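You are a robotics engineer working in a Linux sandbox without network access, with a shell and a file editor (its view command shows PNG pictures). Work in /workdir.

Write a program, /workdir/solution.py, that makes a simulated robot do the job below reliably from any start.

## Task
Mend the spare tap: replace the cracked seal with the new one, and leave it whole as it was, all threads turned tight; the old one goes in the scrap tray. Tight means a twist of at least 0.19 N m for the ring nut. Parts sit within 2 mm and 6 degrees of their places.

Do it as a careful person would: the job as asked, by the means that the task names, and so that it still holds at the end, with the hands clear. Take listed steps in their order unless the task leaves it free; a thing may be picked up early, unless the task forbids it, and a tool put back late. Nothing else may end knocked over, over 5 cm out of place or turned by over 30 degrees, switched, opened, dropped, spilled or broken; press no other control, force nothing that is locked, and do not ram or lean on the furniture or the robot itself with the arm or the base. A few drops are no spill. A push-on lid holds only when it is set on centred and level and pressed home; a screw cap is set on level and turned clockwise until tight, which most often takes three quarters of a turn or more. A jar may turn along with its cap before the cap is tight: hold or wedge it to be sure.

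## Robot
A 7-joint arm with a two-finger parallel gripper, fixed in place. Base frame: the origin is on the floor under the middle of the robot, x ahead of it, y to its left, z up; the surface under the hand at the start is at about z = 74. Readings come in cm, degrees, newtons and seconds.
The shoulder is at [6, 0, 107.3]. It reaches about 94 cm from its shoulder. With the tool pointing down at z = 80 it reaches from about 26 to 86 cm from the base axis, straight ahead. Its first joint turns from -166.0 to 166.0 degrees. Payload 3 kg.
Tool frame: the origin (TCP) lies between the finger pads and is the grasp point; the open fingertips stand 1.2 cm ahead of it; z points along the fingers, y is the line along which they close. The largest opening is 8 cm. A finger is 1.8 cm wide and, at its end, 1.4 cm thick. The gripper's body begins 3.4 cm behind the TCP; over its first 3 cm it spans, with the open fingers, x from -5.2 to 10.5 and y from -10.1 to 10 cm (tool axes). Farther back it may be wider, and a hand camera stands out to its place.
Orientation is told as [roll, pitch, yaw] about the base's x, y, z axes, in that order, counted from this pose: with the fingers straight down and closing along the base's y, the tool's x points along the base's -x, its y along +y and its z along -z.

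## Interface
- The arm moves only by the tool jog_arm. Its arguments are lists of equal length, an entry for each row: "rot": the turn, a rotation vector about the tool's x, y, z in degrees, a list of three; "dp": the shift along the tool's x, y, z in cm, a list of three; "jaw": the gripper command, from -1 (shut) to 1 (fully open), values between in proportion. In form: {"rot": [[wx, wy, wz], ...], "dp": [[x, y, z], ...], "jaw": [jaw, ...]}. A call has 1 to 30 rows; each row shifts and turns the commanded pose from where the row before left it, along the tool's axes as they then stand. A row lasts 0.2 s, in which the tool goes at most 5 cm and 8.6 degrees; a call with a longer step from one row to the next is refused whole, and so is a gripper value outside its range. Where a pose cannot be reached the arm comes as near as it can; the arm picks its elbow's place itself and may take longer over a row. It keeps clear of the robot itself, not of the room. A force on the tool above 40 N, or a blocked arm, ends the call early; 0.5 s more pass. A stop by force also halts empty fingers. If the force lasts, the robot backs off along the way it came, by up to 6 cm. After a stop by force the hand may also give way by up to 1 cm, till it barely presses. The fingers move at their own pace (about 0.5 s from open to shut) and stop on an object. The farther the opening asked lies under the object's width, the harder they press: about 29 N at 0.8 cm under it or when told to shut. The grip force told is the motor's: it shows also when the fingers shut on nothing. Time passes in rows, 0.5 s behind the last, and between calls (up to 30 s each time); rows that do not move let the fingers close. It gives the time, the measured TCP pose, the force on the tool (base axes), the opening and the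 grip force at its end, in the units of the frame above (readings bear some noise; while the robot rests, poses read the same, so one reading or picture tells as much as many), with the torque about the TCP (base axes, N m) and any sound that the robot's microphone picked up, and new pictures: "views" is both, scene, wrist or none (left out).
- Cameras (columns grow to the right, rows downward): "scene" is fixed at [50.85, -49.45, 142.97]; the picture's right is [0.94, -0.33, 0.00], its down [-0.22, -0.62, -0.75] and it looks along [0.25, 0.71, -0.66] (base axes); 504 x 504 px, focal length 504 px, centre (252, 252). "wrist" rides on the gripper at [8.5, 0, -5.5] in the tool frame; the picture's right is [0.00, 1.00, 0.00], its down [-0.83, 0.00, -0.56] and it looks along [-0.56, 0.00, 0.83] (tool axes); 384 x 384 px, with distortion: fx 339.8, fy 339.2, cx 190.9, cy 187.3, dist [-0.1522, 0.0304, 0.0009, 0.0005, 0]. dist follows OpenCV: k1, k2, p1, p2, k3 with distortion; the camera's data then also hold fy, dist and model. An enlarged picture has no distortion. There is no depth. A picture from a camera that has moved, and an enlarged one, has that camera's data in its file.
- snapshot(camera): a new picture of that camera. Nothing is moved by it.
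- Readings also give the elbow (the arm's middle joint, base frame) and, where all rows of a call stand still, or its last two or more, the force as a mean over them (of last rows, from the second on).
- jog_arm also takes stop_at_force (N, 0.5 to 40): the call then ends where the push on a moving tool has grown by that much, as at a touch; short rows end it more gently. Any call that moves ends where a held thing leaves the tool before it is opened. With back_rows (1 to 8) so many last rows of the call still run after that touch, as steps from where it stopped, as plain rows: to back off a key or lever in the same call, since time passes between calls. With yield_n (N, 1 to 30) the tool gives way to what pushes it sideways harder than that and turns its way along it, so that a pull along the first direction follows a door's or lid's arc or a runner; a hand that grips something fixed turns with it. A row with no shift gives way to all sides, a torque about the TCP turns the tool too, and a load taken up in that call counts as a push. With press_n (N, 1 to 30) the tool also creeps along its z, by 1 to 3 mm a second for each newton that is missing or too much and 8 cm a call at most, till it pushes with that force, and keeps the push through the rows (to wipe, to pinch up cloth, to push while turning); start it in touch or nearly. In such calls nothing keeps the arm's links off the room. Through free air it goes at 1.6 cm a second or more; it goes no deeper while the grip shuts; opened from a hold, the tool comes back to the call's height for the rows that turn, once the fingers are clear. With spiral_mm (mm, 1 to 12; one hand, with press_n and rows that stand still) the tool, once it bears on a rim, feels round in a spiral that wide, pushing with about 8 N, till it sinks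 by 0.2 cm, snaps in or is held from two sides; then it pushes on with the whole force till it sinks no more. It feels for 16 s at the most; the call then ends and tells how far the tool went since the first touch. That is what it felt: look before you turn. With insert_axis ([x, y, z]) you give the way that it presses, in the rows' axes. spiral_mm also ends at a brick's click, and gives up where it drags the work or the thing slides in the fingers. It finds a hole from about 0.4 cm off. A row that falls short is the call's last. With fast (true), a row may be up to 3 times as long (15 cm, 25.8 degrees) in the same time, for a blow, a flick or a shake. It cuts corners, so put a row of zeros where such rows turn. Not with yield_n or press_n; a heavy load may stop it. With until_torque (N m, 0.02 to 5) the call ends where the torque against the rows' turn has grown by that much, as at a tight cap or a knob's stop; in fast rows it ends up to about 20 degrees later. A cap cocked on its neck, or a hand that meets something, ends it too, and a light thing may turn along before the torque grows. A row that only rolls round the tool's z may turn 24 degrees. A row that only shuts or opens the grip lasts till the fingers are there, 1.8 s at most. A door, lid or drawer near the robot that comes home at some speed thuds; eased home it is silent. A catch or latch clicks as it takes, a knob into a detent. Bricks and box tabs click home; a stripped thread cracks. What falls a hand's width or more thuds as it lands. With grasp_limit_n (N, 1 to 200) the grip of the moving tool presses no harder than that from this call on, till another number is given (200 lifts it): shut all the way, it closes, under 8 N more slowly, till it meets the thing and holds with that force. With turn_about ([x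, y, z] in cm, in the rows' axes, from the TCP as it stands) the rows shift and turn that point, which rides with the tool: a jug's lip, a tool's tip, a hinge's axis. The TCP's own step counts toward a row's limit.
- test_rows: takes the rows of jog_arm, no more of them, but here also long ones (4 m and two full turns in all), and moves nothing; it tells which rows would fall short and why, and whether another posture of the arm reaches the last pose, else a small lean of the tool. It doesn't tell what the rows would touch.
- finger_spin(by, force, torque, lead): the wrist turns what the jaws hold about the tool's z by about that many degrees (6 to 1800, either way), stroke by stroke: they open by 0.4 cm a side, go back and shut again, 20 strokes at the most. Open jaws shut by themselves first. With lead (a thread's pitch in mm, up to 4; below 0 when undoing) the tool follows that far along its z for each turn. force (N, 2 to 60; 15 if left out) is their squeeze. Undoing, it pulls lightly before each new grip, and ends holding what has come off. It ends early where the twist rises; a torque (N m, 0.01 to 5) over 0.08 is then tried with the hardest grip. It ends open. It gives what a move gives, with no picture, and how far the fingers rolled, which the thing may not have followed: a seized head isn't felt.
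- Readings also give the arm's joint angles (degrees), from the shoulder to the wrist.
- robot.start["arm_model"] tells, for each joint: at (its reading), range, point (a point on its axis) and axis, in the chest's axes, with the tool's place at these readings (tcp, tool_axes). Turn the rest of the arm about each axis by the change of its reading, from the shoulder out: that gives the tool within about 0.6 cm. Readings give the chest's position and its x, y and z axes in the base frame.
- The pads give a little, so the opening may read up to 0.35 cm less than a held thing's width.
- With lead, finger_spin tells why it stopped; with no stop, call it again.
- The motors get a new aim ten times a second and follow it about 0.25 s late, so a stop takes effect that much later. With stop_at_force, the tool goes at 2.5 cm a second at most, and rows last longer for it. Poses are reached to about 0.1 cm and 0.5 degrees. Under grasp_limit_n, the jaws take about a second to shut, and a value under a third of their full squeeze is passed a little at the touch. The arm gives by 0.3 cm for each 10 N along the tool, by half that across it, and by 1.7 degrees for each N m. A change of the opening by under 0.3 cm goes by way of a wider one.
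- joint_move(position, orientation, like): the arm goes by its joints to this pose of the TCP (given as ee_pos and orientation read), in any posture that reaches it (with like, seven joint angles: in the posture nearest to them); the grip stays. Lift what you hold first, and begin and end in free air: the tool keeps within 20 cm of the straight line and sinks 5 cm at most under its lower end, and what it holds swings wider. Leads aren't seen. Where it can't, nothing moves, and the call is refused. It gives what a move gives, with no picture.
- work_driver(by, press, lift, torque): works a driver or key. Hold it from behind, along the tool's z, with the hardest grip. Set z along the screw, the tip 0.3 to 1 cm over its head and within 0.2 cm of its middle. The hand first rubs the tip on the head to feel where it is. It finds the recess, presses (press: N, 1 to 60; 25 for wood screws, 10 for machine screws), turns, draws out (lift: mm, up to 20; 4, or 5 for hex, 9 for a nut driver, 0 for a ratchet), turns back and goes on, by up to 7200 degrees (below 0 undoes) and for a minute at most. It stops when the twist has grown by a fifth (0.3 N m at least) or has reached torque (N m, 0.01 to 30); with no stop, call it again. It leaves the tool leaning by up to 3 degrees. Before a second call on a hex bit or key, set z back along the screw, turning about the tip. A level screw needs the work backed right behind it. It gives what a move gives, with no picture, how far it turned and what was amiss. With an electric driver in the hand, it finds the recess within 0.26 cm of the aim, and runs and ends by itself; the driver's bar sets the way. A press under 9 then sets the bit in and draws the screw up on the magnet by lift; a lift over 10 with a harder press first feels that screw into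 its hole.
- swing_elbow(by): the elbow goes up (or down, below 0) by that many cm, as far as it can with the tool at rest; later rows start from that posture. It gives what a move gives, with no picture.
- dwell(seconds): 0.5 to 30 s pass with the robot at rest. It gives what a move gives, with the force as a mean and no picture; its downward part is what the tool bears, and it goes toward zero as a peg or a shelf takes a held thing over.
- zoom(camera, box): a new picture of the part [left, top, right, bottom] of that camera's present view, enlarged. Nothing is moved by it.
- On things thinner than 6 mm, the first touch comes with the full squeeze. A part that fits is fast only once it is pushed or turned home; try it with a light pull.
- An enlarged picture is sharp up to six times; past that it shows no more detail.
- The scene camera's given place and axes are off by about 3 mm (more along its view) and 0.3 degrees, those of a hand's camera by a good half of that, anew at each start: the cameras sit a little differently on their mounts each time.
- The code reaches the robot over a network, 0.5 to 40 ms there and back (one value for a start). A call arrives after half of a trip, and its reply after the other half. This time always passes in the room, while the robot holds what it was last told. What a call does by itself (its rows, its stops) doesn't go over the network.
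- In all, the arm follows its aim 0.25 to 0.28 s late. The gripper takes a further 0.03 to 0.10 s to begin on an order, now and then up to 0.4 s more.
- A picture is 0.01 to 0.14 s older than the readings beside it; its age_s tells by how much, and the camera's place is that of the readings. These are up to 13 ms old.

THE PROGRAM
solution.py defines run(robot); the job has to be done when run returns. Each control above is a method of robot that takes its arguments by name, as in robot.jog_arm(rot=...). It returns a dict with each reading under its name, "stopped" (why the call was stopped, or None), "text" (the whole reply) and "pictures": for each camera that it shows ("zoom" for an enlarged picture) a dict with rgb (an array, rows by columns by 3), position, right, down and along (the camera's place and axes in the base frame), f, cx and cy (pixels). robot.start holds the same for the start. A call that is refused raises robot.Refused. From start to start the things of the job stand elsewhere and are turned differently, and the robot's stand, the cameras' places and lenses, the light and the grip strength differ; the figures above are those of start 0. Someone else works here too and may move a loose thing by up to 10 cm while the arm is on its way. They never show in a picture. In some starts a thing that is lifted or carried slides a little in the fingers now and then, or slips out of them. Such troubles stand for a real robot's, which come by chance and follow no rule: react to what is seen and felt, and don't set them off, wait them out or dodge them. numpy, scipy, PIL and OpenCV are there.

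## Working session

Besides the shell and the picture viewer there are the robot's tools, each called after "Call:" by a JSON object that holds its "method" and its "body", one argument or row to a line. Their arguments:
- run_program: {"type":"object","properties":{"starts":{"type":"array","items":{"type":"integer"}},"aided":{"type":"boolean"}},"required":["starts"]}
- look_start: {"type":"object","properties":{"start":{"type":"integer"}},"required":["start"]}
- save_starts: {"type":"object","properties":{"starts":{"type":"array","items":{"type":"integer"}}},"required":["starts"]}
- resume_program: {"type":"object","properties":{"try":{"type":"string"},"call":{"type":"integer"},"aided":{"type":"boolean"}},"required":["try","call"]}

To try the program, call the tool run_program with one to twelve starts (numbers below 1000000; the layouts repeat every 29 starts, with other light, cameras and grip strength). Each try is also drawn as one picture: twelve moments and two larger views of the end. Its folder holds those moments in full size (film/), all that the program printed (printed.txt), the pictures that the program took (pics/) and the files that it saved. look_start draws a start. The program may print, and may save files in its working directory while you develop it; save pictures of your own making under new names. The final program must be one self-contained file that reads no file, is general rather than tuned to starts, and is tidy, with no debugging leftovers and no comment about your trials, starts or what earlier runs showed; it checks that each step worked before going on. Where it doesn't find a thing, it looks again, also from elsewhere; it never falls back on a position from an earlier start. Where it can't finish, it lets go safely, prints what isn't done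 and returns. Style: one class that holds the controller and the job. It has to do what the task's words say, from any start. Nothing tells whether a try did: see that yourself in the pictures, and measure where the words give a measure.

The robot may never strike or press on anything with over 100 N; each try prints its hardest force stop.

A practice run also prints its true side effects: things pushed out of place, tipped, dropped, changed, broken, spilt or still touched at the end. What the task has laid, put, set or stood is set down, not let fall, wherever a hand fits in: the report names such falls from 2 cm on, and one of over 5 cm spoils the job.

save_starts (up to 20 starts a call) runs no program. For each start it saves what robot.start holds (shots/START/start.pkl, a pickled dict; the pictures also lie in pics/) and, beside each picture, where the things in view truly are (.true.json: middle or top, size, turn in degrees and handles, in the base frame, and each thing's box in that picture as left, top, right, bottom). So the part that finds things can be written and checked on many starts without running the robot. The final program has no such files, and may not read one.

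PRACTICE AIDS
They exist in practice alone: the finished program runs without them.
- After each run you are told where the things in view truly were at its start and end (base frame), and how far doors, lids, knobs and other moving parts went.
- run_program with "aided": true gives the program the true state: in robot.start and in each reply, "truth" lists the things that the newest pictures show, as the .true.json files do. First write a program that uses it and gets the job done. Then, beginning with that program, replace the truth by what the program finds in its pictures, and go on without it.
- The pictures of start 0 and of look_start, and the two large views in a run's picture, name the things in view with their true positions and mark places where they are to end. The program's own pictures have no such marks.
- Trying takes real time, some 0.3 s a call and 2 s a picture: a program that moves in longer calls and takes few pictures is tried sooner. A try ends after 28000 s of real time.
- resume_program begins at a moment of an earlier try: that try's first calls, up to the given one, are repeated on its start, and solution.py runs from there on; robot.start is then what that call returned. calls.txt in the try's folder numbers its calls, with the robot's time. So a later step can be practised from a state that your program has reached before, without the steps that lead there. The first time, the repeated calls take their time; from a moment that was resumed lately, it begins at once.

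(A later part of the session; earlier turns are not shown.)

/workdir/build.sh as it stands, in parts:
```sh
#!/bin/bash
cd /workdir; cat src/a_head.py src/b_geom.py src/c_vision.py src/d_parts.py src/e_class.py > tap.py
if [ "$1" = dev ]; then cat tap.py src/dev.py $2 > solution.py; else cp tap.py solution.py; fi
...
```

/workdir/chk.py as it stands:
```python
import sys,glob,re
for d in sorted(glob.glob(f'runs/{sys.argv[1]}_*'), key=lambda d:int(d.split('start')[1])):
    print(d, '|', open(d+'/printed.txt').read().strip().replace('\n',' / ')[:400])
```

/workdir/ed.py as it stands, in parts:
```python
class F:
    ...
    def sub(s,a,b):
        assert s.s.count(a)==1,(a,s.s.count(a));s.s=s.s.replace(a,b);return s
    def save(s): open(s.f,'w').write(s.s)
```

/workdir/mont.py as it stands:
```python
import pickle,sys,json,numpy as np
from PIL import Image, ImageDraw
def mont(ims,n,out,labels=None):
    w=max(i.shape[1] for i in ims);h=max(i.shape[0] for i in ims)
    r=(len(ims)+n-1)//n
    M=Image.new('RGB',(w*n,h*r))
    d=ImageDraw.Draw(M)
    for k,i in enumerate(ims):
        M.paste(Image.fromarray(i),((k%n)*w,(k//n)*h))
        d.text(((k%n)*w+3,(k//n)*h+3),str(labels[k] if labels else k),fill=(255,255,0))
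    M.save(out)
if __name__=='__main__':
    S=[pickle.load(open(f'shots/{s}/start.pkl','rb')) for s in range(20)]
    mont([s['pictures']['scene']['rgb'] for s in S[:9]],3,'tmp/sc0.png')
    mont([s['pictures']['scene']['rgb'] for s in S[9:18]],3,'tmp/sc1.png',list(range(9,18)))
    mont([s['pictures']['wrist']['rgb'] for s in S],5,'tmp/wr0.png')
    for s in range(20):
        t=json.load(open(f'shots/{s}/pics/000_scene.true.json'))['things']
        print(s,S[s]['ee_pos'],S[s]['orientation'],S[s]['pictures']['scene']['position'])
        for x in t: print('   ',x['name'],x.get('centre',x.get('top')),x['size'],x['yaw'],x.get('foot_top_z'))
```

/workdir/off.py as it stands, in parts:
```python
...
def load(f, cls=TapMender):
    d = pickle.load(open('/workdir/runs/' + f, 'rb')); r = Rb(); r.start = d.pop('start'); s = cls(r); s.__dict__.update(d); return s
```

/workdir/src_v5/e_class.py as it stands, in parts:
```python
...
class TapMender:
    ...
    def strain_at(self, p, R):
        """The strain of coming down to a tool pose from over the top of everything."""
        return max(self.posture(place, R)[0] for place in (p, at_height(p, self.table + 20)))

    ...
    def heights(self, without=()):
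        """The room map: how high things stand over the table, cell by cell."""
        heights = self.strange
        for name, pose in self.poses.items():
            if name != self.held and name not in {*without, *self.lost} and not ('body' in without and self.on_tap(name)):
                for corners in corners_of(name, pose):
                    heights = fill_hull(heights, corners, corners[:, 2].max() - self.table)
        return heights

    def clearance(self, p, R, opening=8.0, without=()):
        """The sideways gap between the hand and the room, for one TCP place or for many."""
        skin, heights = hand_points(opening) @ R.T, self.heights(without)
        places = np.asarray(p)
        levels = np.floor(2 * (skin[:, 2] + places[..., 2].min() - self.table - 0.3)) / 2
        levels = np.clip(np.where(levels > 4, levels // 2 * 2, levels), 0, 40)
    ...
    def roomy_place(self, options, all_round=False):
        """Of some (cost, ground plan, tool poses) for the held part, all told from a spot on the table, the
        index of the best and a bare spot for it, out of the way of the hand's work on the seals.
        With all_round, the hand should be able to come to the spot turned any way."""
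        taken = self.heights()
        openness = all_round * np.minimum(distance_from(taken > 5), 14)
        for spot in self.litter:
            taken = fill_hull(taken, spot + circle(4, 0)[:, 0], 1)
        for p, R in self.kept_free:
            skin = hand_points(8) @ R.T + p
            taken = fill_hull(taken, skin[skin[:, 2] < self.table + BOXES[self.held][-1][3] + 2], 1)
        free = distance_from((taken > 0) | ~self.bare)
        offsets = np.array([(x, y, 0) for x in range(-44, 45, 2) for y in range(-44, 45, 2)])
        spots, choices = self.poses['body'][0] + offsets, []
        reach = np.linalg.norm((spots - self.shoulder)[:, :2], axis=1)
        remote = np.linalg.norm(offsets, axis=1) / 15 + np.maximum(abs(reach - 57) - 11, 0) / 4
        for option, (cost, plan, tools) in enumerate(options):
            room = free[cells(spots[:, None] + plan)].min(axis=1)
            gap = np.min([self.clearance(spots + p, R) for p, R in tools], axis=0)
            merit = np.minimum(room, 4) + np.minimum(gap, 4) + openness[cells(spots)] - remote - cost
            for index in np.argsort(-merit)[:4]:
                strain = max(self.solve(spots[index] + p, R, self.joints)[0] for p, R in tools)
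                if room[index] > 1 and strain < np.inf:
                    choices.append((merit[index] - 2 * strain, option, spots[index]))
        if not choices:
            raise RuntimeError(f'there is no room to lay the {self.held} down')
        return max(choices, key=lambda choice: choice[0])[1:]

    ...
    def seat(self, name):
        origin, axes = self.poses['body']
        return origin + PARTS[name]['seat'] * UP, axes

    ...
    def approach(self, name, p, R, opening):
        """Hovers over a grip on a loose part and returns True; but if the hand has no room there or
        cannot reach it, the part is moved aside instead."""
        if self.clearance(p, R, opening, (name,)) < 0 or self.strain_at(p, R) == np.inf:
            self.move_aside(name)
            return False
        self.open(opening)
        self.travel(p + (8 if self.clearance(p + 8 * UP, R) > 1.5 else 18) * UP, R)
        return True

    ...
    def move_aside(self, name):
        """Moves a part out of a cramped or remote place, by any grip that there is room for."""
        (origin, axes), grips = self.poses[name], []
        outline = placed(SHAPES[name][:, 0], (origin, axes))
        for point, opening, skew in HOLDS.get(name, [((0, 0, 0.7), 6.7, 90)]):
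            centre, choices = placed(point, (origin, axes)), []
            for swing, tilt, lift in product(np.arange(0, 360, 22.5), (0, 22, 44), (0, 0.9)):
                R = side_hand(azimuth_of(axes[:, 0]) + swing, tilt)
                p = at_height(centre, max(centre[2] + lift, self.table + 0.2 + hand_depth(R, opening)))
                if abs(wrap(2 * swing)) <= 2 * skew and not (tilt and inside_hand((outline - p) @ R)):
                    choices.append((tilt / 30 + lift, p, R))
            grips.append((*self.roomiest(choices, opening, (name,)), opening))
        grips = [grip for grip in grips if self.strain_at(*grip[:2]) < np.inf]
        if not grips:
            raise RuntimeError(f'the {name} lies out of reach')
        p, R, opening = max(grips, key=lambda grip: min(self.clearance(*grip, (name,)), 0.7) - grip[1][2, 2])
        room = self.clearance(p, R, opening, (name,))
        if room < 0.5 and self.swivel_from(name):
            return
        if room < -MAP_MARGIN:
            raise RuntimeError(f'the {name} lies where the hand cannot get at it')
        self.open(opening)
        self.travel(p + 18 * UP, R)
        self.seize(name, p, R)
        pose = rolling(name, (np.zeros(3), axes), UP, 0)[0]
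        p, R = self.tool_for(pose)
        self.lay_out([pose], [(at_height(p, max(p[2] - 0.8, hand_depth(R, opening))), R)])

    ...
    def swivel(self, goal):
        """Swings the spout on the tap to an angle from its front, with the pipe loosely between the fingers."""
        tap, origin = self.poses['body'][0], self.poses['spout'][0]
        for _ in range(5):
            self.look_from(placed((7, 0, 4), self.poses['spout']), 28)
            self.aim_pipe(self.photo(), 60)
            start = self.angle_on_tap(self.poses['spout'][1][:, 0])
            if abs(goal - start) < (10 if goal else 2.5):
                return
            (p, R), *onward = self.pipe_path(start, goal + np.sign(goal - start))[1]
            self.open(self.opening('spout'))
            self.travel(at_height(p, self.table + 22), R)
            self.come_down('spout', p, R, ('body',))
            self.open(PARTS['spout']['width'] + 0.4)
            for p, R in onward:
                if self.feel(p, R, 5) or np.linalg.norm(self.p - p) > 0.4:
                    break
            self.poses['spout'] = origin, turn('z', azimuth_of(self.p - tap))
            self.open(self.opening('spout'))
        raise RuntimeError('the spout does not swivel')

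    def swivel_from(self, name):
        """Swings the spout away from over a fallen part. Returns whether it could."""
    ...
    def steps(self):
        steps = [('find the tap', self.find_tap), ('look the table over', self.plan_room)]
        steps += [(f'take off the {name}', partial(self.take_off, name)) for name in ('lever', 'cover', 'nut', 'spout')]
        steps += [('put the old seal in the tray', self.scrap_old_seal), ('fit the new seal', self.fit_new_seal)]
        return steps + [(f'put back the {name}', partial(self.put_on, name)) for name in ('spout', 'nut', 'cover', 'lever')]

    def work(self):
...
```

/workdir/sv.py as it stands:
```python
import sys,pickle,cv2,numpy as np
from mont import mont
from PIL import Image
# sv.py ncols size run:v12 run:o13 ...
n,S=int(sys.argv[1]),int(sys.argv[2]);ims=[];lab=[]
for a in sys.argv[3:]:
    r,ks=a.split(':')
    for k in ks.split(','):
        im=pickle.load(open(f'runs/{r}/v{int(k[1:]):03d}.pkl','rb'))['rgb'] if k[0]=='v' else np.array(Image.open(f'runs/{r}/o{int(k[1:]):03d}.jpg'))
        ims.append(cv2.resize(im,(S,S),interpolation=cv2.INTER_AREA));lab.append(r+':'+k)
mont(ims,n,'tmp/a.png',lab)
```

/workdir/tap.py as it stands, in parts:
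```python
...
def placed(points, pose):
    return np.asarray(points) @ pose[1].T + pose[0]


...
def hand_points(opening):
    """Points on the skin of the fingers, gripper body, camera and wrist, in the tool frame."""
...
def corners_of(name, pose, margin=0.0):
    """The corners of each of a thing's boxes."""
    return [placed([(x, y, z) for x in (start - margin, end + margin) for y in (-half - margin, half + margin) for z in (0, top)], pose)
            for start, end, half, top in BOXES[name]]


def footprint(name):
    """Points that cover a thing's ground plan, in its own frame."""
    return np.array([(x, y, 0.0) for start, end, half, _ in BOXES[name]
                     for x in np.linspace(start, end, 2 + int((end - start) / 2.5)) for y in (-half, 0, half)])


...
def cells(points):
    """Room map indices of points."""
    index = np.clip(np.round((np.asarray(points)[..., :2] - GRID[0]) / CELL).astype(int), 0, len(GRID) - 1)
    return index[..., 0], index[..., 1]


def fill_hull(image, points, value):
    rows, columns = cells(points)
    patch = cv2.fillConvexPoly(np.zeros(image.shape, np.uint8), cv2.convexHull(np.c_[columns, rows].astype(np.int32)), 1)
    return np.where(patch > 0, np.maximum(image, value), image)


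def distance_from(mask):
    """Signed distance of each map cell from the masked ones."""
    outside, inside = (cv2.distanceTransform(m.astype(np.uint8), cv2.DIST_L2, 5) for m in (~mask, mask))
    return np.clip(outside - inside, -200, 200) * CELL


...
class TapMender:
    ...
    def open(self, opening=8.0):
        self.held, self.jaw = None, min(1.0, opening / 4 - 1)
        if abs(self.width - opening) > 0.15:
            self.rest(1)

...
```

```bash
cd /workdir && awk '$1>=560' runs/053_start1024/log.txt | sed -E 's/  +/ /g' | grep -v ' fit o' | cut -c1-200
```

```text
 561.4 seize old seal w 5.01 tcp [65.78 8.4 75.35] F [-0.6, -1.1, 0.3] q [8, 40, 0, 113, 0, 27, -104] 
 576.5 STOP [ 50.86 -10.43 75.34] [0.3, -0.2, 0.1] [0.01, 0.01, 0.0] 5.01 stopped in row 16: the force on the tool changed by as much as was ask
 580.4 lay_out [ 50.87 -10.4 79.34] [3.6s]
 580.4 move_aside old seal [10.4s]
 586.2 new_things v67 [[50.8, -10.5, 74.0], [78.1, 17.5, 74.0], [83.7, -29.4, 74.0]] 
 592.6 match old seal [68, 69] 0.68/0 o048
 592.6 examine old seal [ 50.75 -10.5 73.98] True [ 50.91 -10.39 73.93] az 0.0 lean 0 TRUE [50.9, -10.5, 74.5] yaw -136.0 tilt 0 [74.0, 75.0] 
 592.6 hunt old seal [ 50.91 -10.39 73.93] az 0.0 TRUE [50.9, -10.5, 74.5] yaw -136.0 tilt 0 [74.0, 75.0] [1.7s]
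 602.3 confirm old seal True [ 50.84 -10.37 73.93] az 0.0 TRUE [50.9, -10.5, 74.5] yaw -136.0 tilt 0 [74.0, 75.0] 
 607.0 grasp old seal err [ 0.06 -0.03 0.04] F [0.8, 0.3, 0.1] [-1.11 0. 1.33] pitch 44.9 w 5.05 q [-13, 26, 4, 142, -136, 36, -14] clear 3.8 
 614.8 follow_tray 0.1 [67.02 -4.08 74. ] az 53.7 TRUE [66.8, -4.0, 74.4] yaw -126.0 tilt None 
 614.8 measure_hold old seal {} [-1.02 0.02 1.32] pitch 46.0 w 5.05 -> [66.77 -3.75 92.29] TRUE [66.9, -3.9, 92.8] yaw -141.0 tilt 10 [91.9, 93.8] 
 622.9 STOP [66.94 -4.02 76.05] [0.5, 0.3, -0.6] [0.02, 0.03, 0.02] 5.05 stopped in row 16: the force on the tool changed by as much as was ask
 625.8 release old seal [66.88 -3.98 74.38] 
 625.8 confirm old seal True [66.96 -4.03 74.38] az 0.0 TRUE [67.0, -4.1, 74.9] yaw -142.0 tilt 0 [74.4, 75.4] 
 625.8 scrap_old_seal ===== [22.7s]
 630.8 inspect_tap [66.8 21.71 73.98] az -161.9 TRUE [66.9, 21.6, 82.2] yaw -72.0 tilt 0 [74.0, 90.4] 
 639.4 confirm new seal True [50.12 6.73 73.98] az 0.0 TRUE [50.2, 6.6, 74.5] yaw -101.0 tilt 0 [74.0, 75.0] 
 647.8 !! grasp RuntimeError('the fingers shut to 0.0 cm instead of on the new seal')
 647.8 !! fit_new_seal RuntimeError('the fingers shut to 0.0 cm instead of on the new seal')
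 650.9 clear_hand 
 655.1 inspect_tap [66.82 21.7 73.98] az -161.9 TRUE [66.9, 21.6, 82.2] yaw -72.0 tilt 0 [74.0, 90.4] 
 656.5 inspect_tap [66.82 21.71 73.98] az -161.9 TRUE [66.9, 21.6, 82.2] yaw -72.0 tilt 0 [74.0, 90.4] 
 665.3 confirm new seal False [50.12 6.73 73.98] az 0.0 TRUE [50.7, 0.2, 74.5] yaw -95.0 tilt 0 [74.0, 75.0] 
 670.7 new_things v82 [[50.5, 0.2, 74.0], [65.8, 41.0, 74.0], [68.5, 55.0, 74.0]] 
 677.1 match new seal [83, 84] 0.60/0 o062
 677.1 examine new seal [50.5 0.25 73.98] True [50.7 0.35 73.93] az 0.0 lean 0 TRUE [50.7, 0.2, 74.5] yaw -95.0 tilt 0 [74.0, 75.0] 
 677.1 hunt new seal [50.7 0.35 73.93] az 0.0 TRUE [50.7, 0.2, 74.5] yaw -95.0 tilt 0 [74.0, 75.0] [1.7s]
 684.9 confirm new seal True [50.67 0.31 73.93] az 0.0 TRUE [50.7, 0.2, 74.5] yaw -95.0 tilt 0 [74.0, 75.0] 
 689.9 grasp new seal err [ 0.01 0.02 -0.01] F [0.3, -0.3, -0.7] [-1.02 0. 1.33] pitch 45.0 w 5.00 q [10, 27, 0, 140, -97, 42, -18] clear 6.8 
 697.6 measure_hold new seal {} [-0.99 0.01 1.32] pitch 46.3 w 5.00 -> [66.86 21.7 92.42] TRUE [66.9, 21.6, 93.0] yaw -61.0 tilt 0 [92.5, 93.5] 
 710.1 give_way False [66.63 21.84 86.34] F [0.03, -0.06, -0.18] 
 711.2 lower_onto_tap [66.87 21.71 83.65] F [0.3, 0.4, -0.5] q [19, 30, 5, 115, -92, 35, -52] 
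 720.0 give_way False [66.23 22.04 85.04] F [0.2, -0.09, 0.2] 
 725.8 STOP [66.23 22.04 80.05] [0.3, -0.2, -0.1] [-0.03, 0.0, -0.01] 4.98 stopped in row 10: the force on the tool changed by as much as was ask
 728.2 give_way True [66.23 22.04 80.06] F [0.54, -0.61, 0.14] 
 729.5 STOP [66.21 22.06 80.02] [0.2, -0.1, -0.2] [0.0, 0.02, -0.02] 4.98 stopped in row 3: the force on the tool changed by as much as was aske
 730.6 give_way False [66.23 22.05 80.04] F [0.17, -0.29, -0.09] 
 730.6 press_home [66.85 21.74 78.62] F [-1.6, 0.0, -0.1] 
 733.4 release new seal [66.85 21.74 78.62] 
 739.1 inspect_tap [66.84 21.71 73.98] az -161.9 TRUE [66.9, 21.6, 82.2] yaw -72.0 tilt 0 [74.0, 90.4] 
 739.1 seen_on_tap new seal True [66.85 21.7 78.53] az -161.9 dz 0.05 TRUE [66.9, 21.6, 79.0] yaw -59.0 tilt 0 [78.5, 79.5] 
 739.1 fit_new_seal ===== [10.1s]
 748.4 confirm spout True [60.85 45.68 73.98] az -165.2 TRUE [55.0, 43.8, 77.2] yaw -73.0 tilt 0 [74.0, 80.4] 
 753.9 grasp spout err [ 0.01 0.04 -0.03] F [0.1, -0.3, 0.5] [ 3.76 -0. 4.99] pitch 15.9 w 1.84 q [41, 42, 0, 108, -24, 17, -132] clear 6.0 
 760.3 measure_hold spout {} [3.72 0.04 4.91] pitch 16.3 w 1.84 -> [66.77 21.72 92.5 ] TRUE [60.9, 19.7, 95.7] yaw -72.0 tilt 0 [92.5, 98.9] 
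 774.4 give_way True [62.06 20.26 88.46] F [0.89, 0.73, -2.3] 
 777.5 lower_onto_tap [66.83 21.67 79.9 ] F [-0.2, -0.2, 0.0] q [18, 26, 1, 128, -8, 9, -171] 
 779.0 STOP [62.06 20.2 83.42] [-1.4, -0.5, -0.1] [0.02, 0.04, 0.04] 1.88 stopped in row 5: the force on the tool changed by as much as was aske
 781.5 give_way True [62.05 20.25 83.44] F [0.51, -0.3, 0.04] 
 783.0 STOP [62.06 20.22 83.4 ] [0.0, -0.3, 1.7] [0.02, -0.02, -0.01] 1.88 stopped in row 5: the force on the tool changed by as much as was aske
 784.2 give_way False [62.07 20.25 83.43] F [-0.13, 0.08, 0.35] 
 785.6 STOP [62.06 20.22 83.41] [-0.9, -1.0, 1.4] [0.02, 0.0, 0.02] 1.88 stopped in row 5: the force on the tool changed by as much as was aske
 786.8 give_way False [62.06 20.23 83.4 ] F [-0.3, -0.64, -0.28] 
 788.2 STOP [62.06 20.23 83.4 ] [-0.6, -1.3, 1.1] [0.0, -0.06, 0.01] 1.88 stopped in row 5: the force on the tool changed by as much as was aske
 789.3 give_way False [62.06 20.23 83.4 ] F [-0.28, -0.23, 0.47] 
 789.3 !! press_home RuntimeError('the spout stands proud of its seat')
 789.3 !! put_on RuntimeError('the spout stands proud of its seat')
 794.7 parking_place ('[58.84 51.71 73.98] az -142.0', 'clear 3.5') [1.6s]
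 802.0 measure_hold spout {} [ 3.67 -0. 5.17] pitch 16.2 w 1.88 -> [58.84 51.64 79.75] TRUE [53.9, 47.8, 82.9] yaw -52.0 tilt 1 [79.6, 86.3] 
 807.2 STOP [54.89 48.83 78.01] [-0.8, -0.1, -2.2] [-0.04, 0.05, -0.02] 1.88 stopped in row 7: the force on the tool changed by as much as was aske
 810.0 release spout [58.87 51.83 74.08] 
 810.0 confirm spout True [58.94 51.71 73.98] az -145.1 TRUE [54.0, 47.9, 77.2] yaw -52.0 tilt 0 [74.0, 80.4] 
 812.6 clear_hand [2.6s]
 818.0 inspect_tap [66.84 21.68 73.98] az -161.9 TRUE [66.9, 21.6, 82.2] yaw -72.0 tilt 0 [74.0, 90.4] 
 826.0 confirm spout True [58.93 51.74 73.98] az -145.3 TRUE [54.0, 47.9, 77.2] yaw -52.0 tilt 0 [74.0, 80.4] 
 834.8 grasp spout err [-0.02 -0.01 0.02] F [0.1, -0.3, -0.8] [3.77 0. 5.06] pitch 16.0 w 1.87 q [39, 45, 5, 104, -19, 16, -154] clear 3.0 
 841.7 measure_hold spout {} [ 3.68 -0.03 5.05] pitch 16.3 w 1.87 -> [66.76 21.71 92.28] TRUE [61.0, 19.7, 95.5] yaw -71.0 tilt 0 [92.3, 98.8] 
 850.8 give_way False [62.16 20.14 88.65] F [0.17, -0.38, -1.65] 
 853.9 lower_onto_tap [66.88 21.66 79.84] F [0.0, 1.2, -2.5] q [18, 26, 1, 128, -7, 9, -172] 
 855.8 STOP [62.14 20.15 83.28] [-1.2, -0.5, 1.9] [0.06, 0.0, 0.03] 1.87 stopped in row 7: the force on the tool changed by as much as was aske
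 856.9 give_way False [62.14 20.15 83.28] F [-0.62, -0.47, 0.21] 
 856.9 press_home [66.88 21.68 79.5 ] F [0.3, -0.3, 0.2] 
 859.8 release spout [66.88 21.68 79.5 ] 
 865.9 inspect_tap [66.82 21.7 73.98] az -162.0 TRUE [66.9, 21.6, 82.2] yaw -72.0 tilt 0 [74.0, 90.4] 
 865.9 seen_on_tap spout True [66.79 21.64 79.56] az -161.2 dz 0.08 TRUE [61.0, 19.6, 82.6] yaw -71.0 tilt 1 [79.2, 86.0] 
 865.9 put_on spout ===== 
 874.1 confirm nut True [50.89 35.73 73.98] az -174.8 TRUE [50.9, 35.6, 74.8] yaw 160.0 tilt 0 [74.0, 75.7] 
 878.6 grasp nut err [-0.06 -0.06 -0.04] F [-0.2, -0.5, 0.0] [-0.08 -0. 1.81] pitch -0.2 w 4.65 q [38, 36, 1, 120, -1, 24, -15] clear 4.7 
 886.6 measure_hold nut {} [-0.1 -0. 1.8] pitch 0.1 w 4.65 -> [66.74 21.68 92.37] TRUE [66.8, 21.6, 93.2] yaw -100.0 tilt 0 [92.4, 94.1] 
 893.3 lower_onto_tap [66.82 21.73 86.45] F [-0.6, 0.2, 3.4] q [15, 30, 5, 105, -4, 45, -133] 
 895.9 turn_nut 210 z 86.36 tcp [66.84 21.69 88.15] F [-3.3, 0.6, 3.0] T -0.06 q3 -33 
 903.2 turn_nut 239 z 86.26 tcp [66.85 21.7 88.14] F [-0.6, -0.1, -0.1] T -0.05 q3 -32 
 910.4 turn_nut 240 z 86.16 tcp [66.73 21.84 87.99] F [-3.2, 5.6, 0.6] T 0.0 q3 -33 
 918.2 turn_nut 240 z 86.06 tcp [66.86 21.67 87.91] F [1.0, 0.1, -0.1] T -0.05 q3 -33 
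 925.6 turn_nut 240 z 85.96 tcp [66.84 21.72 87.77] F [-0.5, 0.3, 0.1] T 0.0 q3 -32 
 932.9 turn_nut 239 z 85.86 tcp [66.81 21.73 87.78] F [-0.3, -0.1, -0.3] T -0.05 q3 -32 
 940.3 turn_nut 240 z 85.76 tcp [66.76 21.8 87.64] F [-1.9, 2.0, -0.1] T 0.03 q3 -32 
 947.7 turn_nut 240 z 85.66 tcp [66.84 21.73 87.46] F [-0.3, 0.1, -0.1] T -0.05 q3 -33 
 954.8 turn_nut 240 z 85.56 tcp [66.88 21.66 87.47] F [0.4, 1.4, -0.6] T -0.02 q3 -32 
 960.9 STOP [66.85 21.74 87.32] [-1.1, -0.5, -0.8] [0.05, -0.06, 0.05] 4.64 stopped in row 5: the torque grew by the amount asked; the commanded p
 960.9 turn_nut 239 z 85.54 tcp [66.85 21.74 87.32] F [-1.1, -0.5, -0.8] T 0.05 q3 4 
 965.1 turn_nut 6 z 85.54 tcp [66.82 21.73 87.38] F [-0.7, 0.3, -0.5] T 0.14 q3 1 
 966.2 turn_nut 6 z 85.53 tcp [66.82 21.73 87.37] F [0.6, -0.8, -0.2] T 0.26 q3 0 
 967.3 turn_nut 6 z 85.53 tcp [66.82 21.73 87.37] F [0.5, -0.1, -0.6] T 0.3 q3 -1 
 968.4 turn_nut 6 z 85.53 tcp [66.82 21.73 87.37] F [0.0, -0.4, -0.8] T 0.34 q3 -2 
 969.6 turn_nut 6 z 85.53 tcp [66.83 21.67 87.39] F [-0.7, 0.1, -0.4] T 0.21 q3 -3 
 970.7 turn_nut 6 z 85.52 tcp [66.82 21.71 87.39] F [0.8, -1.9, 0.2] T 0.34 q3 -6 
 971.8 turn_nut 6 z 85.52 tcp [66.82 21.65 87.39] F [-0.7, -0.4, 0.8] T 0.49 q3 -7 
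 974.7 release nut [66.83 21.73 85.52] 
 978.0 inspect_tap [66.82 21.71 73.98] az -162.1 TRUE [66.9, 21.6, 82.2] yaw -72.0 tilt 0 [74.0, 90.4] 
 978.0 seen_on_tap nut True [66.85 21.75 85.47] az -162.1 dz -0.01 TRUE [66.9, 21.6, 86.4] yaw -102.0 tilt 0 [85.5, 87.2] 
 978.0 put_on nut ===== 
 983.7 confirm cover True [60.83 37.86 73.98] az -162.0 TRUE [60.9, 37.7, 74.7] yaw -72.0 tilt 0 [74.0, 75.4] 
 988.1 grasp cover err [-0.01 -0.05 -0.02] F [-0.1, 0.5, -0.4] [-0.05 -0. 1.38] pitch -0.1 w 4.59 q [34, 47, 1, 97, 0, 35, -45] clear 4.6 
 994.3 measure_hold cover {} [-0.03 -0.02 1.37] pitch -0.1 w 4.59 -> [66.82 21.63 92.4 ] TRUE [66.9, 21.5, 93.1] yaw -72.0 tilt 0 [92.4, 93.8] 
1002.0 lower_onto_tap [66.81 21.71 87.54] F [-0.2, 0.0, -0.5] q [22, 29, -3, 105, 2, 45, -61] 
1003.9 STOP [66.85 21.7 88.59] [1.0, -0.4, 0.1] [0.03, 0.0, 0.0] 4.62 stopped in row 7: the force on the tool changed by as much as was aske
1005.0 give_way False [66.85 21.7 88.59] F [-0.04, 0.01, 0.09] 
1005.0 press_home [66.87 21.73 87.22] F [-0.3, 0.5, 0.5] 
1007.9 release cover [66.87 21.73 87.22] 
1010.9 inspect_tap [66.84 21.7 73.98] az -162.1 TRUE [66.9, 21.6, 82.2] yaw -72.0 tilt 0 [74.0, 90.4] 
1010.9 seen_on_tap cover True [66.85 21.73 87.2 ] az -162.1 dz 0.02 TRUE [66.9, 21.6, 87.9] yaw -72.0 tilt 0 [87.2, 88.6] 
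1010.9 put_on cover ===== 
1037.6 seize lever w 3.88 tcp [50.76 21.84 75.63] F [0.5, 0.1, 0.6] q [40, 34, -3, 124, -60, 50, -28] 
1051.3 STOP [50.92 33.69 76.16] [0.4, -0.5, 0.2] [0.02, 0.0, -0.03] 3.88 stopped in row 14: the force on the tool changed by as much as was ask
1055.2 lay_out [51.05 36.38 78.96] [4.1s]
1055.2 move_aside lever [12.4s]
1060.2 new_things v109 [[51.0, 31.5, 74.0], [86.8, 48.8, 74.0]] 
1066.5 match lever [110, 111] 0.57/0 0.41/180 0.25/90 0.26/90 o094
1066.5 examine lever [51. 31.5 73.98] True [50.84 34.46 73.98] az -75.9 lean 0 TRUE [51.6, 31.7, 75.4] yaw 15.0 tilt 0 [74.0, 76.8] [8.7s]
1066.5 hunt lever [50.84 34.46 73.98] az -75.9 TRUE [51.6, 31.7, 75.4] yaw 15.0 tilt 0 [74.0, 76.8] [9.0s]
1078.5 confirm lever True [50.86 34.46 73.98] az -75.5 TRUE [51.6, 31.7, 75.4] yaw 15.0 tilt 0 [74.0, 76.8] 
1083.7 grasp lever err [-0.04 -0.01 0.06] F [0.1, -0.6, 0.1] [ 0. -0. 1.66] pitch -0.1 w 3.94 q [35, 35, 2, 122, -2, 23, -66] clear 4.7 
1090.4 measure_hold lever {} [ 0. -0.02 1.65] pitch -0.1 w 3.94 -> [66.75 21.82 92.28] TRUE [64.2, 20.9, 93.7] yaw -72.0 tilt 0 [92.3, 95.1] 
1095.7 lower_onto_tap [66.84 21.67 89.09] F [0.3, 1.5, -0.5] q [20, 28, -1, 105, 0, 47, 1] 
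1097.3 STOP [66.88 21.71 90.45] [-1.3, 0.5, 0.6] [0.05, -0.02, -0.04] 3.94 stopped in row 5: the force on the tool changed by as much as was aske
1099.8 give_way True [66.83 21.7 90.45] F [-0.31, 0.9, -0.2] 
1101.4 STOP [66.85 21.7 90.45] [-0.9, 0.6, 0.8] [-0.01, -0.01, -0.03] 3.94 stopped in row 5: the force on the tool changed by as much as was aske
1102.5 give_way False [66.85 21.7 90.45] F [-0.51, -0.06, 0.34] 
1102.5 press_home [66.85 21.67 88.8 ] F [-0.3, 0.1, 0.2] 
1105.3 release lever [66.85 21.67 88.8 ] 
1106.5 inspect_tap [66.84 21.7 73.98] az -162.1 TRUE [66.9, 21.6, 82.2] yaw -72.0 tilt 0 [74.0, 90.4] 
1106.5 seen_on_tap lever True [66.87 21.71 88.78] az -162.3 dz 0.00 TRUE [64.3, 20.7, 90.0] yaw -72.0 tilt 4 [88.3, 91.7] 
1106.5 put_on lever ===== 
1108.8 clear_hand 
```

```bash
cd /workdir && cat > tmp/q.py <<'E'
import pickle,glob,sys
for f in sorted(glob.glob('/workdir/runs/053_start1024/v*.pkl'))[-32:]:
    v=pickle.load(open(f,'rb')); t=v['truth']
    print(f[-8:], v['held'], v['tcp'].round(1), {k:(t[k].get('centre'), t[k]['yaw']) for k in ('tap spout',)})
E
python3 tmp/q.py
```

```text
v084.pkl None [50.1 -2.2 99. ] {'tap spout': ([55.0, 43.8, 77.2], -73.0)}
v085.pkl None [50.6  0.5 83.7] {'tap spout': ([55.0, 43.8, 77.2], -73.0)}
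v086.pkl new seal [66.7 21.8 94.1] {'tap spout': ([55.0, 43.8, 77.2], -73.0)}
v087.pkl None [66.8 21.6 97.1] {'tap spout': ([55.0, 43.8, 77.2], -73.0)}
v088.pkl None [66.8 21.6 97.1] {'tap spout': ([55.0, 43.8, 77.2], -73.0)}
v089.pkl None [66.8 21.6 97.1] {'tap spout': ([55.0, 43.8, 77.2], -73.0)}
v090.pkl None [56.  44.3 85.8] {'tap spout': ([55.0, 43.8, 77.2], -73.0)}
v091.pkl spout [62.1 20.2 96.2] {'tap spout': ([60.9, 19.7, 95.7], -72.0)}
v092.pkl spout [54.9 48.6 83.7] {'tap spout': ([53.9, 47.8, 82.9], -52.0)}
v093.pkl None [55.  48.8 86. ] {'tap spout': ([54.0, 47.9, 77.2], -52.0)}
v094.pkl None [66.8 21.8 97. ] {'tap spout': ([54.0, 47.9, 77.2], -52.0)}
v095.pkl None [66.8 21.8 97. ] {'tap spout': ([54.0, 47.9, 77.2], -52.0)}
v096.pkl None [54.9 48.9 85.7] {'tap spout': ([54.0, 47.9, 77.2], -52.0)}
v097.pkl spout [62.1 20.2 96.1] {'tap spout': ([61.0, 19.7, 95.5], -71.0)}
v098.pkl None [66.8 21.7 97. ] {'tap spout': ([61.0, 19.6, 82.6], -71.0)}
v099.pkl None [66.8 21.7 97. ] {'tap spout': ([61.0, 19.6, 82.6], -71.0)}
v100.pkl None [66.8 21.7 97. ] {'tap spout': ([61.0, 19.6, 82.6], -71.0)}
v101.pkl None [50.9 35.8 83.9] {'tap spout': ([61.0, 19.6, 82.6], -71.0)}
v102.pkl nut [66.8 21.6 94.2] {'tap spout': ([61.0, 19.6, 82.6], -71.0)}
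v103.pkl None [66.7 21.7 97. ] {'tap spout': ([61.1, 19.7, 82.7], -72.0)}
v104.pkl None [66.7 21.7 97. ] {'tap spout': ([61.1, 19.7, 82.7], -72.0)}
v105.pkl None [60.8 37.8 83.4] {'tap spout': ([61.1, 19.7, 82.7], -72.0)}
v106.pkl cover [66.8 21.6 93.8] {'tap spout': ([61.1, 19.7, 82.7], -72.0)}
v107.pkl None [66.8 21.6 96.9] {'tap spout': ([61.1, 19.7, 82.7], -72.0)}
v108.pkl None [66.8 21.6 96.9] {'tap spout': ([61.1, 19.7, 82.7], -72.0)}
v109.pkl None [ 45.9  26.2 111.8] {'tap spout': ([61.5, 18.7, 82.7], -61.0)}
v110.pkl None [49.  30.1 99. ] {'tap spout': ([61.5, 18.7, 82.7], -61.0)}
v111.pkl None [51.9 29.3 99. ] {'tap spout': ([61.5, 18.7, 82.7], -61.0)}
v112.pkl None [50.9 34.4 83.7] {'tap spout': ([61.5, 18.7, 82.7], -61.0)}
v113.pkl lever [66.8 21.8 93.9] {'tap spout': ([61.5, 18.7, 82.7], -61.0)}
v114.pkl None [66.9 21.7 97.1] {'tap spout': ([61.4, 18.7, 82.7], -61.0)}
v115.pkl None [66.9 21.7 97.1] {'tap spout': ([61.4, 18.7, 82.7], -61.0)}
```

```bash
cd /workdir && awk '$1<=562' runs/053_start1024/log.txt | sed -E 's/  +/ /g' | grep -v -e ' fit o' -e turn_nut | cut -c1-200; python3 sv.py 3 500 053_start1024:v108,v109,v110
```

```text
 0.0 clear_mast [ 41.3 22.53 104.05] [32, -20, 0, 145, 0, 55, 32] 
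 44.8 calibrate mount [-0.07 -0.06 -0.07 -0.06 -0.04 0.04] table 73.98 offset [-0.05 0.1 -0.01] body [66.87 21.73 73.98] az -162.3 TRUE [66.9, 21.6, 82.2] yaw -72.0 tilt 0 [74.0, 90.4] [5.3s]
 44.8 plan_room [([66.5, 22.0, 79.4], -60), ([66.8, -3.8, 76.9], -45), ([49.9, 6.4, 75.7], 45)] [9.0s]
 60.4 inspect_tap [66.87 21.73 73.98] az -162.0 TRUE [66.9, 21.6, 82.2] yaw -72.0 tilt 0 [74.0, 90.4] 
 60.4 seen_on_tap lever True [66.87 21.74 88.78] az -162.2 dz 0.00 TRUE [64.2, 20.8, 90.0] yaw -72.0 tilt 4 [88.3, 91.7] 
 67.5 grasp lever err [ 0.08 0.01 -0.06] F [-0.7, 0.2, -0.3] [-0.01 0. 1.54] pitch 3.0 w 3.93 q [20, 28, -1, 105, 0, 46, 2] clear 16.6 
 69.3 parking_place ('[58.87 37.73 73.98] az -162.2', 'clear 4.3') 
 71.4 STOP [66.85 21.7 92.93] [-0.1, -0.2, 0.3] [-0.02, 0.01, 0.02] 0.01 stopped in row 1: the held thing left the tool; the commanded pose is 
 71.4 !! rise RuntimeError('the lever left the fingers')
 71.4 !! take_off RuntimeError('the lever left the fingers')
 73.2 clear_hand 
 77.0 inspect_tap [66.82 21.7 73.98] az -161.9 TRUE [66.9, 21.6, 82.2] yaw -72.0 tilt 0 [74.0, 90.4] 
 81.0 inspect_tap [66.81 21.72 73.98] az -162.1 TRUE [66.9, 21.6, 82.2] yaw -72.0 tilt 0 [74.0, 90.4] 
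 84.9 inspect_tap [66.81 21.69 73.98] az -162.1 TRUE [66.9, 21.6, 82.2] yaw -72.0 tilt 0 [74.0, 90.4] 
 91.6 inspect_tap [66.84 21.73 73.98] az -162.1 TRUE [66.9, 21.6, 82.2] yaw -72.0 tilt 0 [74.0, 90.4] 
 91.6 match lever [26, 29] 0.18/0 0.28/1 
 91.6 caught_on_tap lever False [66.86 21.7 73.98] az -162.2 lean 0 TRUE [57.1, 20.3, 75.4] yaw 6.0 tilt 0 [74.0, 76.8] [2.8s]
 91.6 seen_on_tap lever False [66.86 21.7 73.98] az -162.2 dz -14.80 TRUE [57.1, 20.3, 75.4] yaw 6.0 tilt 0 [74.0, 76.8] [5.5s]
 100.1 new_things v30 [[56.2, 24.2, 74.0], [83.6, 49.8, 74.0]] 
 106.5 match lever [31, 32] 0.50/0 0.34/180 0.28/90 0.23/90 o013
 106.5 examine lever [56.25 24.25 73.98] True [56.8 23.1 73.98] az -84.5 lean 0 TRUE [57.1, 20.3, 75.4] yaw 6.0 tilt 0 [74.0, 76.8] [10.1s]
 106.5 hunt lever [56.8 23.1 73.98] az -84.5 TRUE [57.1, 20.3, 75.4] yaw 6.0 tilt 0 [74.0, 76.8] [10.5s]
 164.1 swivel 64 now 64.0 TRUE [66.0, 15.5, 82.7] yaw -8.0 tilt 0 [79.5, 85.9] q [14, 19, 0, 97, 0, 78, 0] [1.5s]
 164.1 swivel_from True [2.3s]
 164.1 move_aside lever [11.4s]
 164.1 swivel_from False 
 189.9 seize lever w 1.57 tcp [57.21 18.13 75.97] F [-0.4, 0.6, -0.2] q [20, 32, 0, 126, 2, 21, 57] 
 203.6 STOP [51.26 26.78 75.98] [-0.5, -0.5, -0.2] [-0.02, 0.0, 0.0] 1.57 stopped in row 14: the force on the tool changed by as much as was ask
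 207.5 lay_out [51.21 26.75 79.94] [4.3s]
 207.5 move_aside lever [13.6s]
 213.6 new_things v35 [[49.0, 28.2, 74.0], [81.3, 50.2, 74.0]] 
 220.0 match lever [36, 37] 0.57/0 0.42/180 0.32/90 0.27/90 o017
 220.0 examine lever [49. 28.25 73.98] True [47.05 30.23 73.98] az -40.2 lean 0 TRUE [49.3, 28.4, 75.4] yaw 50.0 tilt 0 [74.0, 76.8] [10.3s]
 220.0 hunt lever [47.05 30.23 73.98] az -40.2 TRUE [49.3, 28.4, 75.4] yaw 50.0 tilt 0 [74.0, 76.8] [10.7s]
 235.0 confirm lever False [47.05 30.23 73.98] az -40.2 TRUE [49.3, 28.4, 75.4] yaw 50.0 tilt 0 [74.0, 76.8] 
 240.2 grasp lever err [ 0.04 -0.02 -0.05] F [0.3, -0.2, 0.0] [-0.04 0. 1.55] pitch -0.1 w 3.91 q [29, 30, 6, 132, -9, 18, -97] clear 7.2 
 240.2 parking_place ('[50.84 21.73 73.98] az -40.2', 'clear 4.0') 
 247.6 measure_hold lever {} [-0.04 -0.03 1.55] pitch -0.2 w 3.91 -> [50.93 21.7 79.97] TRUE [53.1, 19.8, 81.4] yaw 50.0 tilt 0 [80.0, 82.8] 
 252.3 STOP [50.75 21.74 75.53] [1.1, -0.6, -0.1] [-0.01, 0.0, 0.0] 3.91 stopped in row 7: the force on the tool changed by as much as was aske
 255.2 release lever [50.74 21.79 73.98] 
 255.2 confirm lever False [50.74 21.79 73.98] az -40.2 TRUE [52.9, 19.9, 75.4] yaw 50.0 tilt 0 [74.0, 76.8] 
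 261.8 new_things v41 [[52.7, 20.4, 74.0], [57.5, 54.0, 74.0]] 
 268.3 match lever [42, 43] 0.56/0 0.42/180 0.31/90 0.26/90 o020
 268.3 examine lever [52.74 20.4 73.98] True [50.73 21.77 73.98] az -40.1 lean 0 TRUE [52.9, 19.9, 75.4] yaw 50.0 tilt 0 [74.0, 76.8] [10.3s]
 268.3 hunt lever [50.73 21.77 73.98] az -40.1 TRUE [52.9, 19.9, 75.4] yaw 50.0 tilt 0 [74.0, 76.8] [10.7s]
 268.3 take_off lever ===== 
 313.4 swivel 0 now 0.0 TRUE [61.0, 19.7, 82.7] yaw -72.0 tilt 0 [79.4, 85.9] q [19, 12, 1, 108, 0, 76, 0] 
 316.6 inspect_tap [66.81 21.72 73.98] az -162.0 TRUE [66.9, 21.6, 82.2] yaw -72.0 tilt 0 [74.0, 90.4] 
 316.6 seen_on_tap cover True [66.81 21.74 87.2 ] az -162.0 dz 0.02 TRUE [66.9, 21.6, 87.9] yaw -72.0 tilt 0 [87.2, 88.6] 
 323.9 grasp cover err [ 0.06 0. -0.01] F [-0.1, 0.8, 0.1] [0.03 0. 1.39] pitch -0.1 w 4.64 q [19, 30, 1, 105, -1, 45, -44] clear 10.9 
 326.3 parking_place ('[60.81 37.72 73.98] az -162.0', 'clear 4.6') 
 332.6 measure_hold cover {} [0.05 0.02 1.35] pitch -0.1 w 4.64 -> [60.81 37.58 80.06] TRUE [60.9, 37.5, 80.8] yaw -72.0 tilt 0 [80.1, 81.5] 
 338.4 STOP [60.82 37.85 75.33] [-0.2, -0.2, 0.9] [-0.01, -0.01, 0.0] 4.64 stopped in row 9: the force on the tool changed by as much as was aske
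 341.6 release cover [60.78 37.81 73.98] 
 341.6 confirm cover True [60.81 37.86 73.98] az -162.0 TRUE [60.9, 37.7, 74.7] yaw -72.0 tilt 0 [74.0, 75.4] 
 341.6 take_off cover ===== 
 345.9 inspect_tap [66.83 21.7 73.98] az -161.9 TRUE [66.9, 21.6, 82.2] yaw -72.0 tilt 0 [74.0, 90.4] 
 345.9 seen_on_tap nut True [66.85 21.74 85.48] az -161.9 dz -0.00 TRUE [66.9, 21.6, 86.4] yaw -72.0 tilt 0 [85.5, 87.2] 
 354.3 grasp nut err [0.01 0.06 0.06] F [-0.9, -0.1, -0.2] [ 0.06 -0. 1.91] pitch -0.0 w 4.69 q [19, 31, 1, 105, 0, 44, -45] clear 10.9 
 429.8 give_way False [66.77 21.72 88.23] F [-0.55, -0.15, -0.1] 
 431.9 nut_is_free True 
 434.3 parking_place ('[50.83 35.7 73.98] az -174.8', 'clear 5.5') 
 441.1 measure_hold nut {} [ 0.06 -0. 1.78] pitch 0.8 w 4.64 -> [50.89 35.57 79.94] TRUE [51.0, 35.5, 80.8] yaw 160.0 tilt 1 [79.9, 81.7] 
 446.4 STOP [50.77 35.75 75.78] [-0.5, -0.7, 0.1] [-0.02, -0.03, -0.03] 4.64 stopped in row 8: the force on the tool changed by as much as was aske
 449.3 release nut [50.86 35.76 74. ] 
 449.3 confirm nut True [50.88 35.75 73.98] az -174.8 TRUE [50.9, 35.6, 74.8] yaw 160.0 tilt 0 [74.0, 75.7] 
 449.3 take_off nut ===== 
 455.4 inspect_tap [66.83 21.7 73.98] az -162.0 TRUE [66.9, 21.6, 82.2] yaw -72.0 tilt 0 [74.0, 90.4] 
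 455.4 seen_on_tap spout True [66.77 21.65 79.61] az -163.0 dz 0.13 TRUE [61.0, 19.7, 82.6] yaw -72.0 tilt 2 [79.0, 86.1] 
 469.6 grasp spout err [-0.02 -0.02 0.03] F [-0.3, -0.1, 0.7] [ 3.8 -0. 5.05] pitch 15.7 w 1.85 q [13, 26, 5, 128, -13, 10, -167] clear 17.5 
 475.0 parking_place ('[60.83 45.7 73.98] az -163.0', 'clear 6.5') [1.5s]
 481.9 measure_hold spout {} [ 3.9 -0.01 5.16] pitch 14.6 w 1.85 -> [60.93 45.68 79.92] TRUE [55.0, 43.7, 83.0] yaw -72.0 tilt 1 [79.6, 86.4] 
 487.8 STOP [56. 44.19 78.08] [-0.7, -0.4, -2.7] [-0.02, -0.02, -0.01] 1.85 stopped in row 8: the force on the tool changed by as much as was aske
 490.6 release spout [60.84 45.67 74.05] 
 490.6 confirm spout True [60.83 45.68 73.98] az -165.3 TRUE [55.0, 43.8, 77.2] yaw -73.0 tilt 0 [74.0, 80.4] 
 490.6 take_off spout ===== 
 496.7 inspect_tap [66.81 21.7 73.98] az -161.9 TRUE [66.9, 21.6, 82.2] yaw -72.0 tilt 0 [74.0, 90.4] 
 496.7 seen_on_tap old seal True [66.81 21.72 78.49] az -161.9 dz 0.01 TRUE [66.9, 21.6, 79.0] yaw -64.0 tilt 0 [78.5, 79.5] 
 512.5 grasp old seal err [ 0.02 -0.01 -0.01] F [-0.7, -0.3, 1.0] [-0.65 0. 0.71] pitch 69.9 w 5.02 q [33, 42, -3, 113, -112, 56, -24] clear 6.3 
 514.0 STOP [66.36 21.88 80.69] [-0.1, -0.4, 0.2] [-0.03, -0.02, -0.02] 5.0 stopped in row 5: the force on the tool changed by as much as was aske
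 515.1 give_way False [66.36 21.88 80.7 ] F [0.11, 0.3, 0.14] 
 526.1 STOP [66.86 -1.47 95.72] [-0.1, 0.2, -0.3] [-0.03, -0.01, -0.07] 3.2 stopped in row 11: the held thing left the tool; the commanded pose is
 526.1 !! scrap_old_seal RuntimeError('the old seal left the fingers')
 527.8 clear_hand 
 532.0 inspect_tap [66.82 21.72 73.98] az -161.9 TRUE [66.9, 21.6, 82.2] yaw -72.0 tilt 0 [74.0, 90.4] 
 537.2 new_things v64 [[65.6, 8.4, 74.0], [102.1, -9.7, 74.0]] 
 543.8 match old seal [65, 66] 0.67/0 o046
 543.8 examine old seal [65.65 8.36 73.98] True [65.78 8.46 73.93] az 0.0 lean 0 TRUE [65.8, 8.4, 74.5] yaw -106.0 tilt 0 [74.0, 75.0] 
 543.8 hunt old seal [65.78 8.46 73.93] az 0.0 TRUE [65.8, 8.4, 74.5] yaw -106.0 tilt 0 [74.0, 75.0] [1.7s]
 561.4 seize old seal w 5.01 tcp [65.78 8.4 75.35] F [-0.6, -1.1, 0.3] q [8, 40, 0, 113, 0, 27, -104] 
```

View /workdir/tmp/a.png

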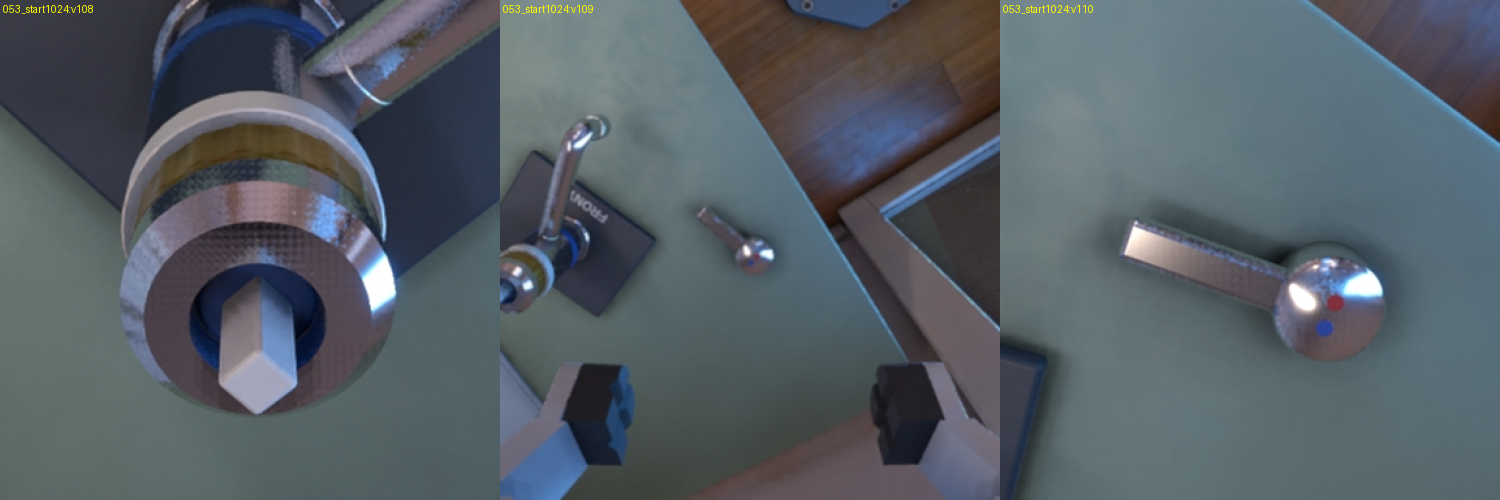

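```bash
cd /workdir && cat > tmp/e.py <<'E'
from ed import F
f = F('e_class.py')
f.sub("""                for corners in corners_of(name, pose):
                    heights = fill_hull(heights, corners, corners[:, 2].max() - self.table)
        return heights

    def clearance(self, p, R, opening=8.0, without=()):
        \"\"\"The sideways gap between the hand and the room, for one TCP place or for many.\"\"\"
        skin, heights = hand_points(opening) @ R.T, self.heights(without)
        places = np.asarray(p)
""", """                heights = self.with_thing(heights, name, pose)
        return heights

    def with_thing(self, heights, name, pose):
        for corners in corners_of(name, pose):
            heights = fill_hull(heights, corners, corners[:, 2].max() - self.table)
        return heights

    def overhung(self, name):
        \"\"\"Whether something is in the way of lifting a part.\"\"\"
        return self.heights((name,))[cells(placed(footprint(name), self.poses[name]))].max() > 5

    def clearance(self, p, R, opening=8.0, without=()):
        return self.gap_on(self.heights(without), p, R, opening)

    def gap_on(self, heights, places, R, opening=8.0):
        \"\"\"The sideways gap between the hand and what stands on a map, for one TCP place or for many.\"\"\"
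        skin = hand_points(opening) @ R.T
""")
f.sub("""index of the best and a bare spot for it, out of the way of the hand's work on the seals.
        With all_round, the hand should be able to come to the spot turned any way.\"\"\"
        taken = self.heights()
        openness = all_round * np.minimum(distance_from(taken > 5), 14)
""", """index of the best and a bare spot for it, clear of the spout's own place and of the hand's work on
        the seals. With all_round, the hand should be able to come to the spot turned any way.\"\"\"
        heights = self.heights() if self.held == 'spout' else self.with_thing(self.heights(), 'spout', self.seat('spout'))
        taken, openness = heights, all_round * np.minimum(distance_from(heights > 5), 14)
""")
f.sub("""            gap = np.min([self.clearance(spots + p, R) for p, R in tools], axis=0)
""", """            gap = np.min([self.gap_on(heights, spots + p, R) for p, R in tools], axis=0)
""")
f.sub("""        if self.clearance(p, R, opening, (name,)) < 0 or self.strain_at(p, R) == np.inf:
""", """        if self.clearance(p, R, opening, (name,)) < 0 or self.overhung(name) or self.strain_at(p, R) == np.inf:
""")
f.sub("""        if room < 0.5 and self.swivel_from(name):
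""", """        if (room < 0.5 or self.overhung(name)) and self.swivel_from(name):
""")
f.sub("""(10 if goal else 2.5)""", """(10 if goal else 3)""")
f.sub("""        return steps + [(f'put back the {name}', partial(self.put_on, name)) for name in ('spout', 'nut', 'cover', 'lever')]
""", """        steps += [(f'put back the {name}', partial(self.put_on, name)) for name in ('spout', 'nut', 'cover', 'lever')]
        return steps + [('see that the spout points to the front', partial(self.swivel, 0))]
""")
f.save()
E
PYTHONPATH=.:$PYTHONPATH python3 tmp/e.py && grep -n "gap_on\|def clearance" -A0 src/e_class.py && sed -n '/def gap_on/,/return np.min/p' src/e_class.py && ./build.sh && python3 chk.py 046 | head -3; ls runs/053_start1024 | grep '^st'
```

```text
306:    def clearance(self, p, R, opening=8.0, without=()):
307:        return self.gap_on(self.heights(without), p, R, opening)
--
309:    def gap_on(self, heights, places, R, opening=8.0):
--
400:            gap = np.min([self.gap_on(heights, spots + p, R) for p, R in tools], axis=0)
    def gap_on(self, heights, places, R, opening=8.0):
        """The sideways gap between the hand and what stands on a map, for one TCP place or for many."""
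        skin = hand_points(opening) @ R.T
        levels = np.floor(2 * (skin[:, 2] + places[..., 2].min() - self.table - 0.3)) / 2
        levels = np.clip(np.where(levels > 4, levels // 2 * 2, levels), 0, 40)
        gaps = [distance_from(heights > level)[cells(places[..., None, :] + skin[levels == level])].min(axis=-1)
                for level in np.unique(levels)]
        return np.min(gaps, axis=0)
runs/046_start1012 | The tap is whole again with its new seal, and the old seal lies in the tray.
runs/046_start1013 | The tap is whole again with its new seal, and the old seal lies in the tray.
runs/046_start1014 | The tap is whole again with its new seal, and the old seal lies in the tray.
st00_0.pkl
st01_34.pkl
st02_34.pkl
st02_48.pkl
st03_182.pkl
st04_203.pkl
st05_259.pkl
st06_283.pkl
st06_306.pkl
st07_361.pkl
st07_377.pkl
st08_442.pkl
st08_487.pkl
st09_524.pkl
st10_586.pkl
st11_613.pkl
st11_668.pkl
st12_668.pkl
```

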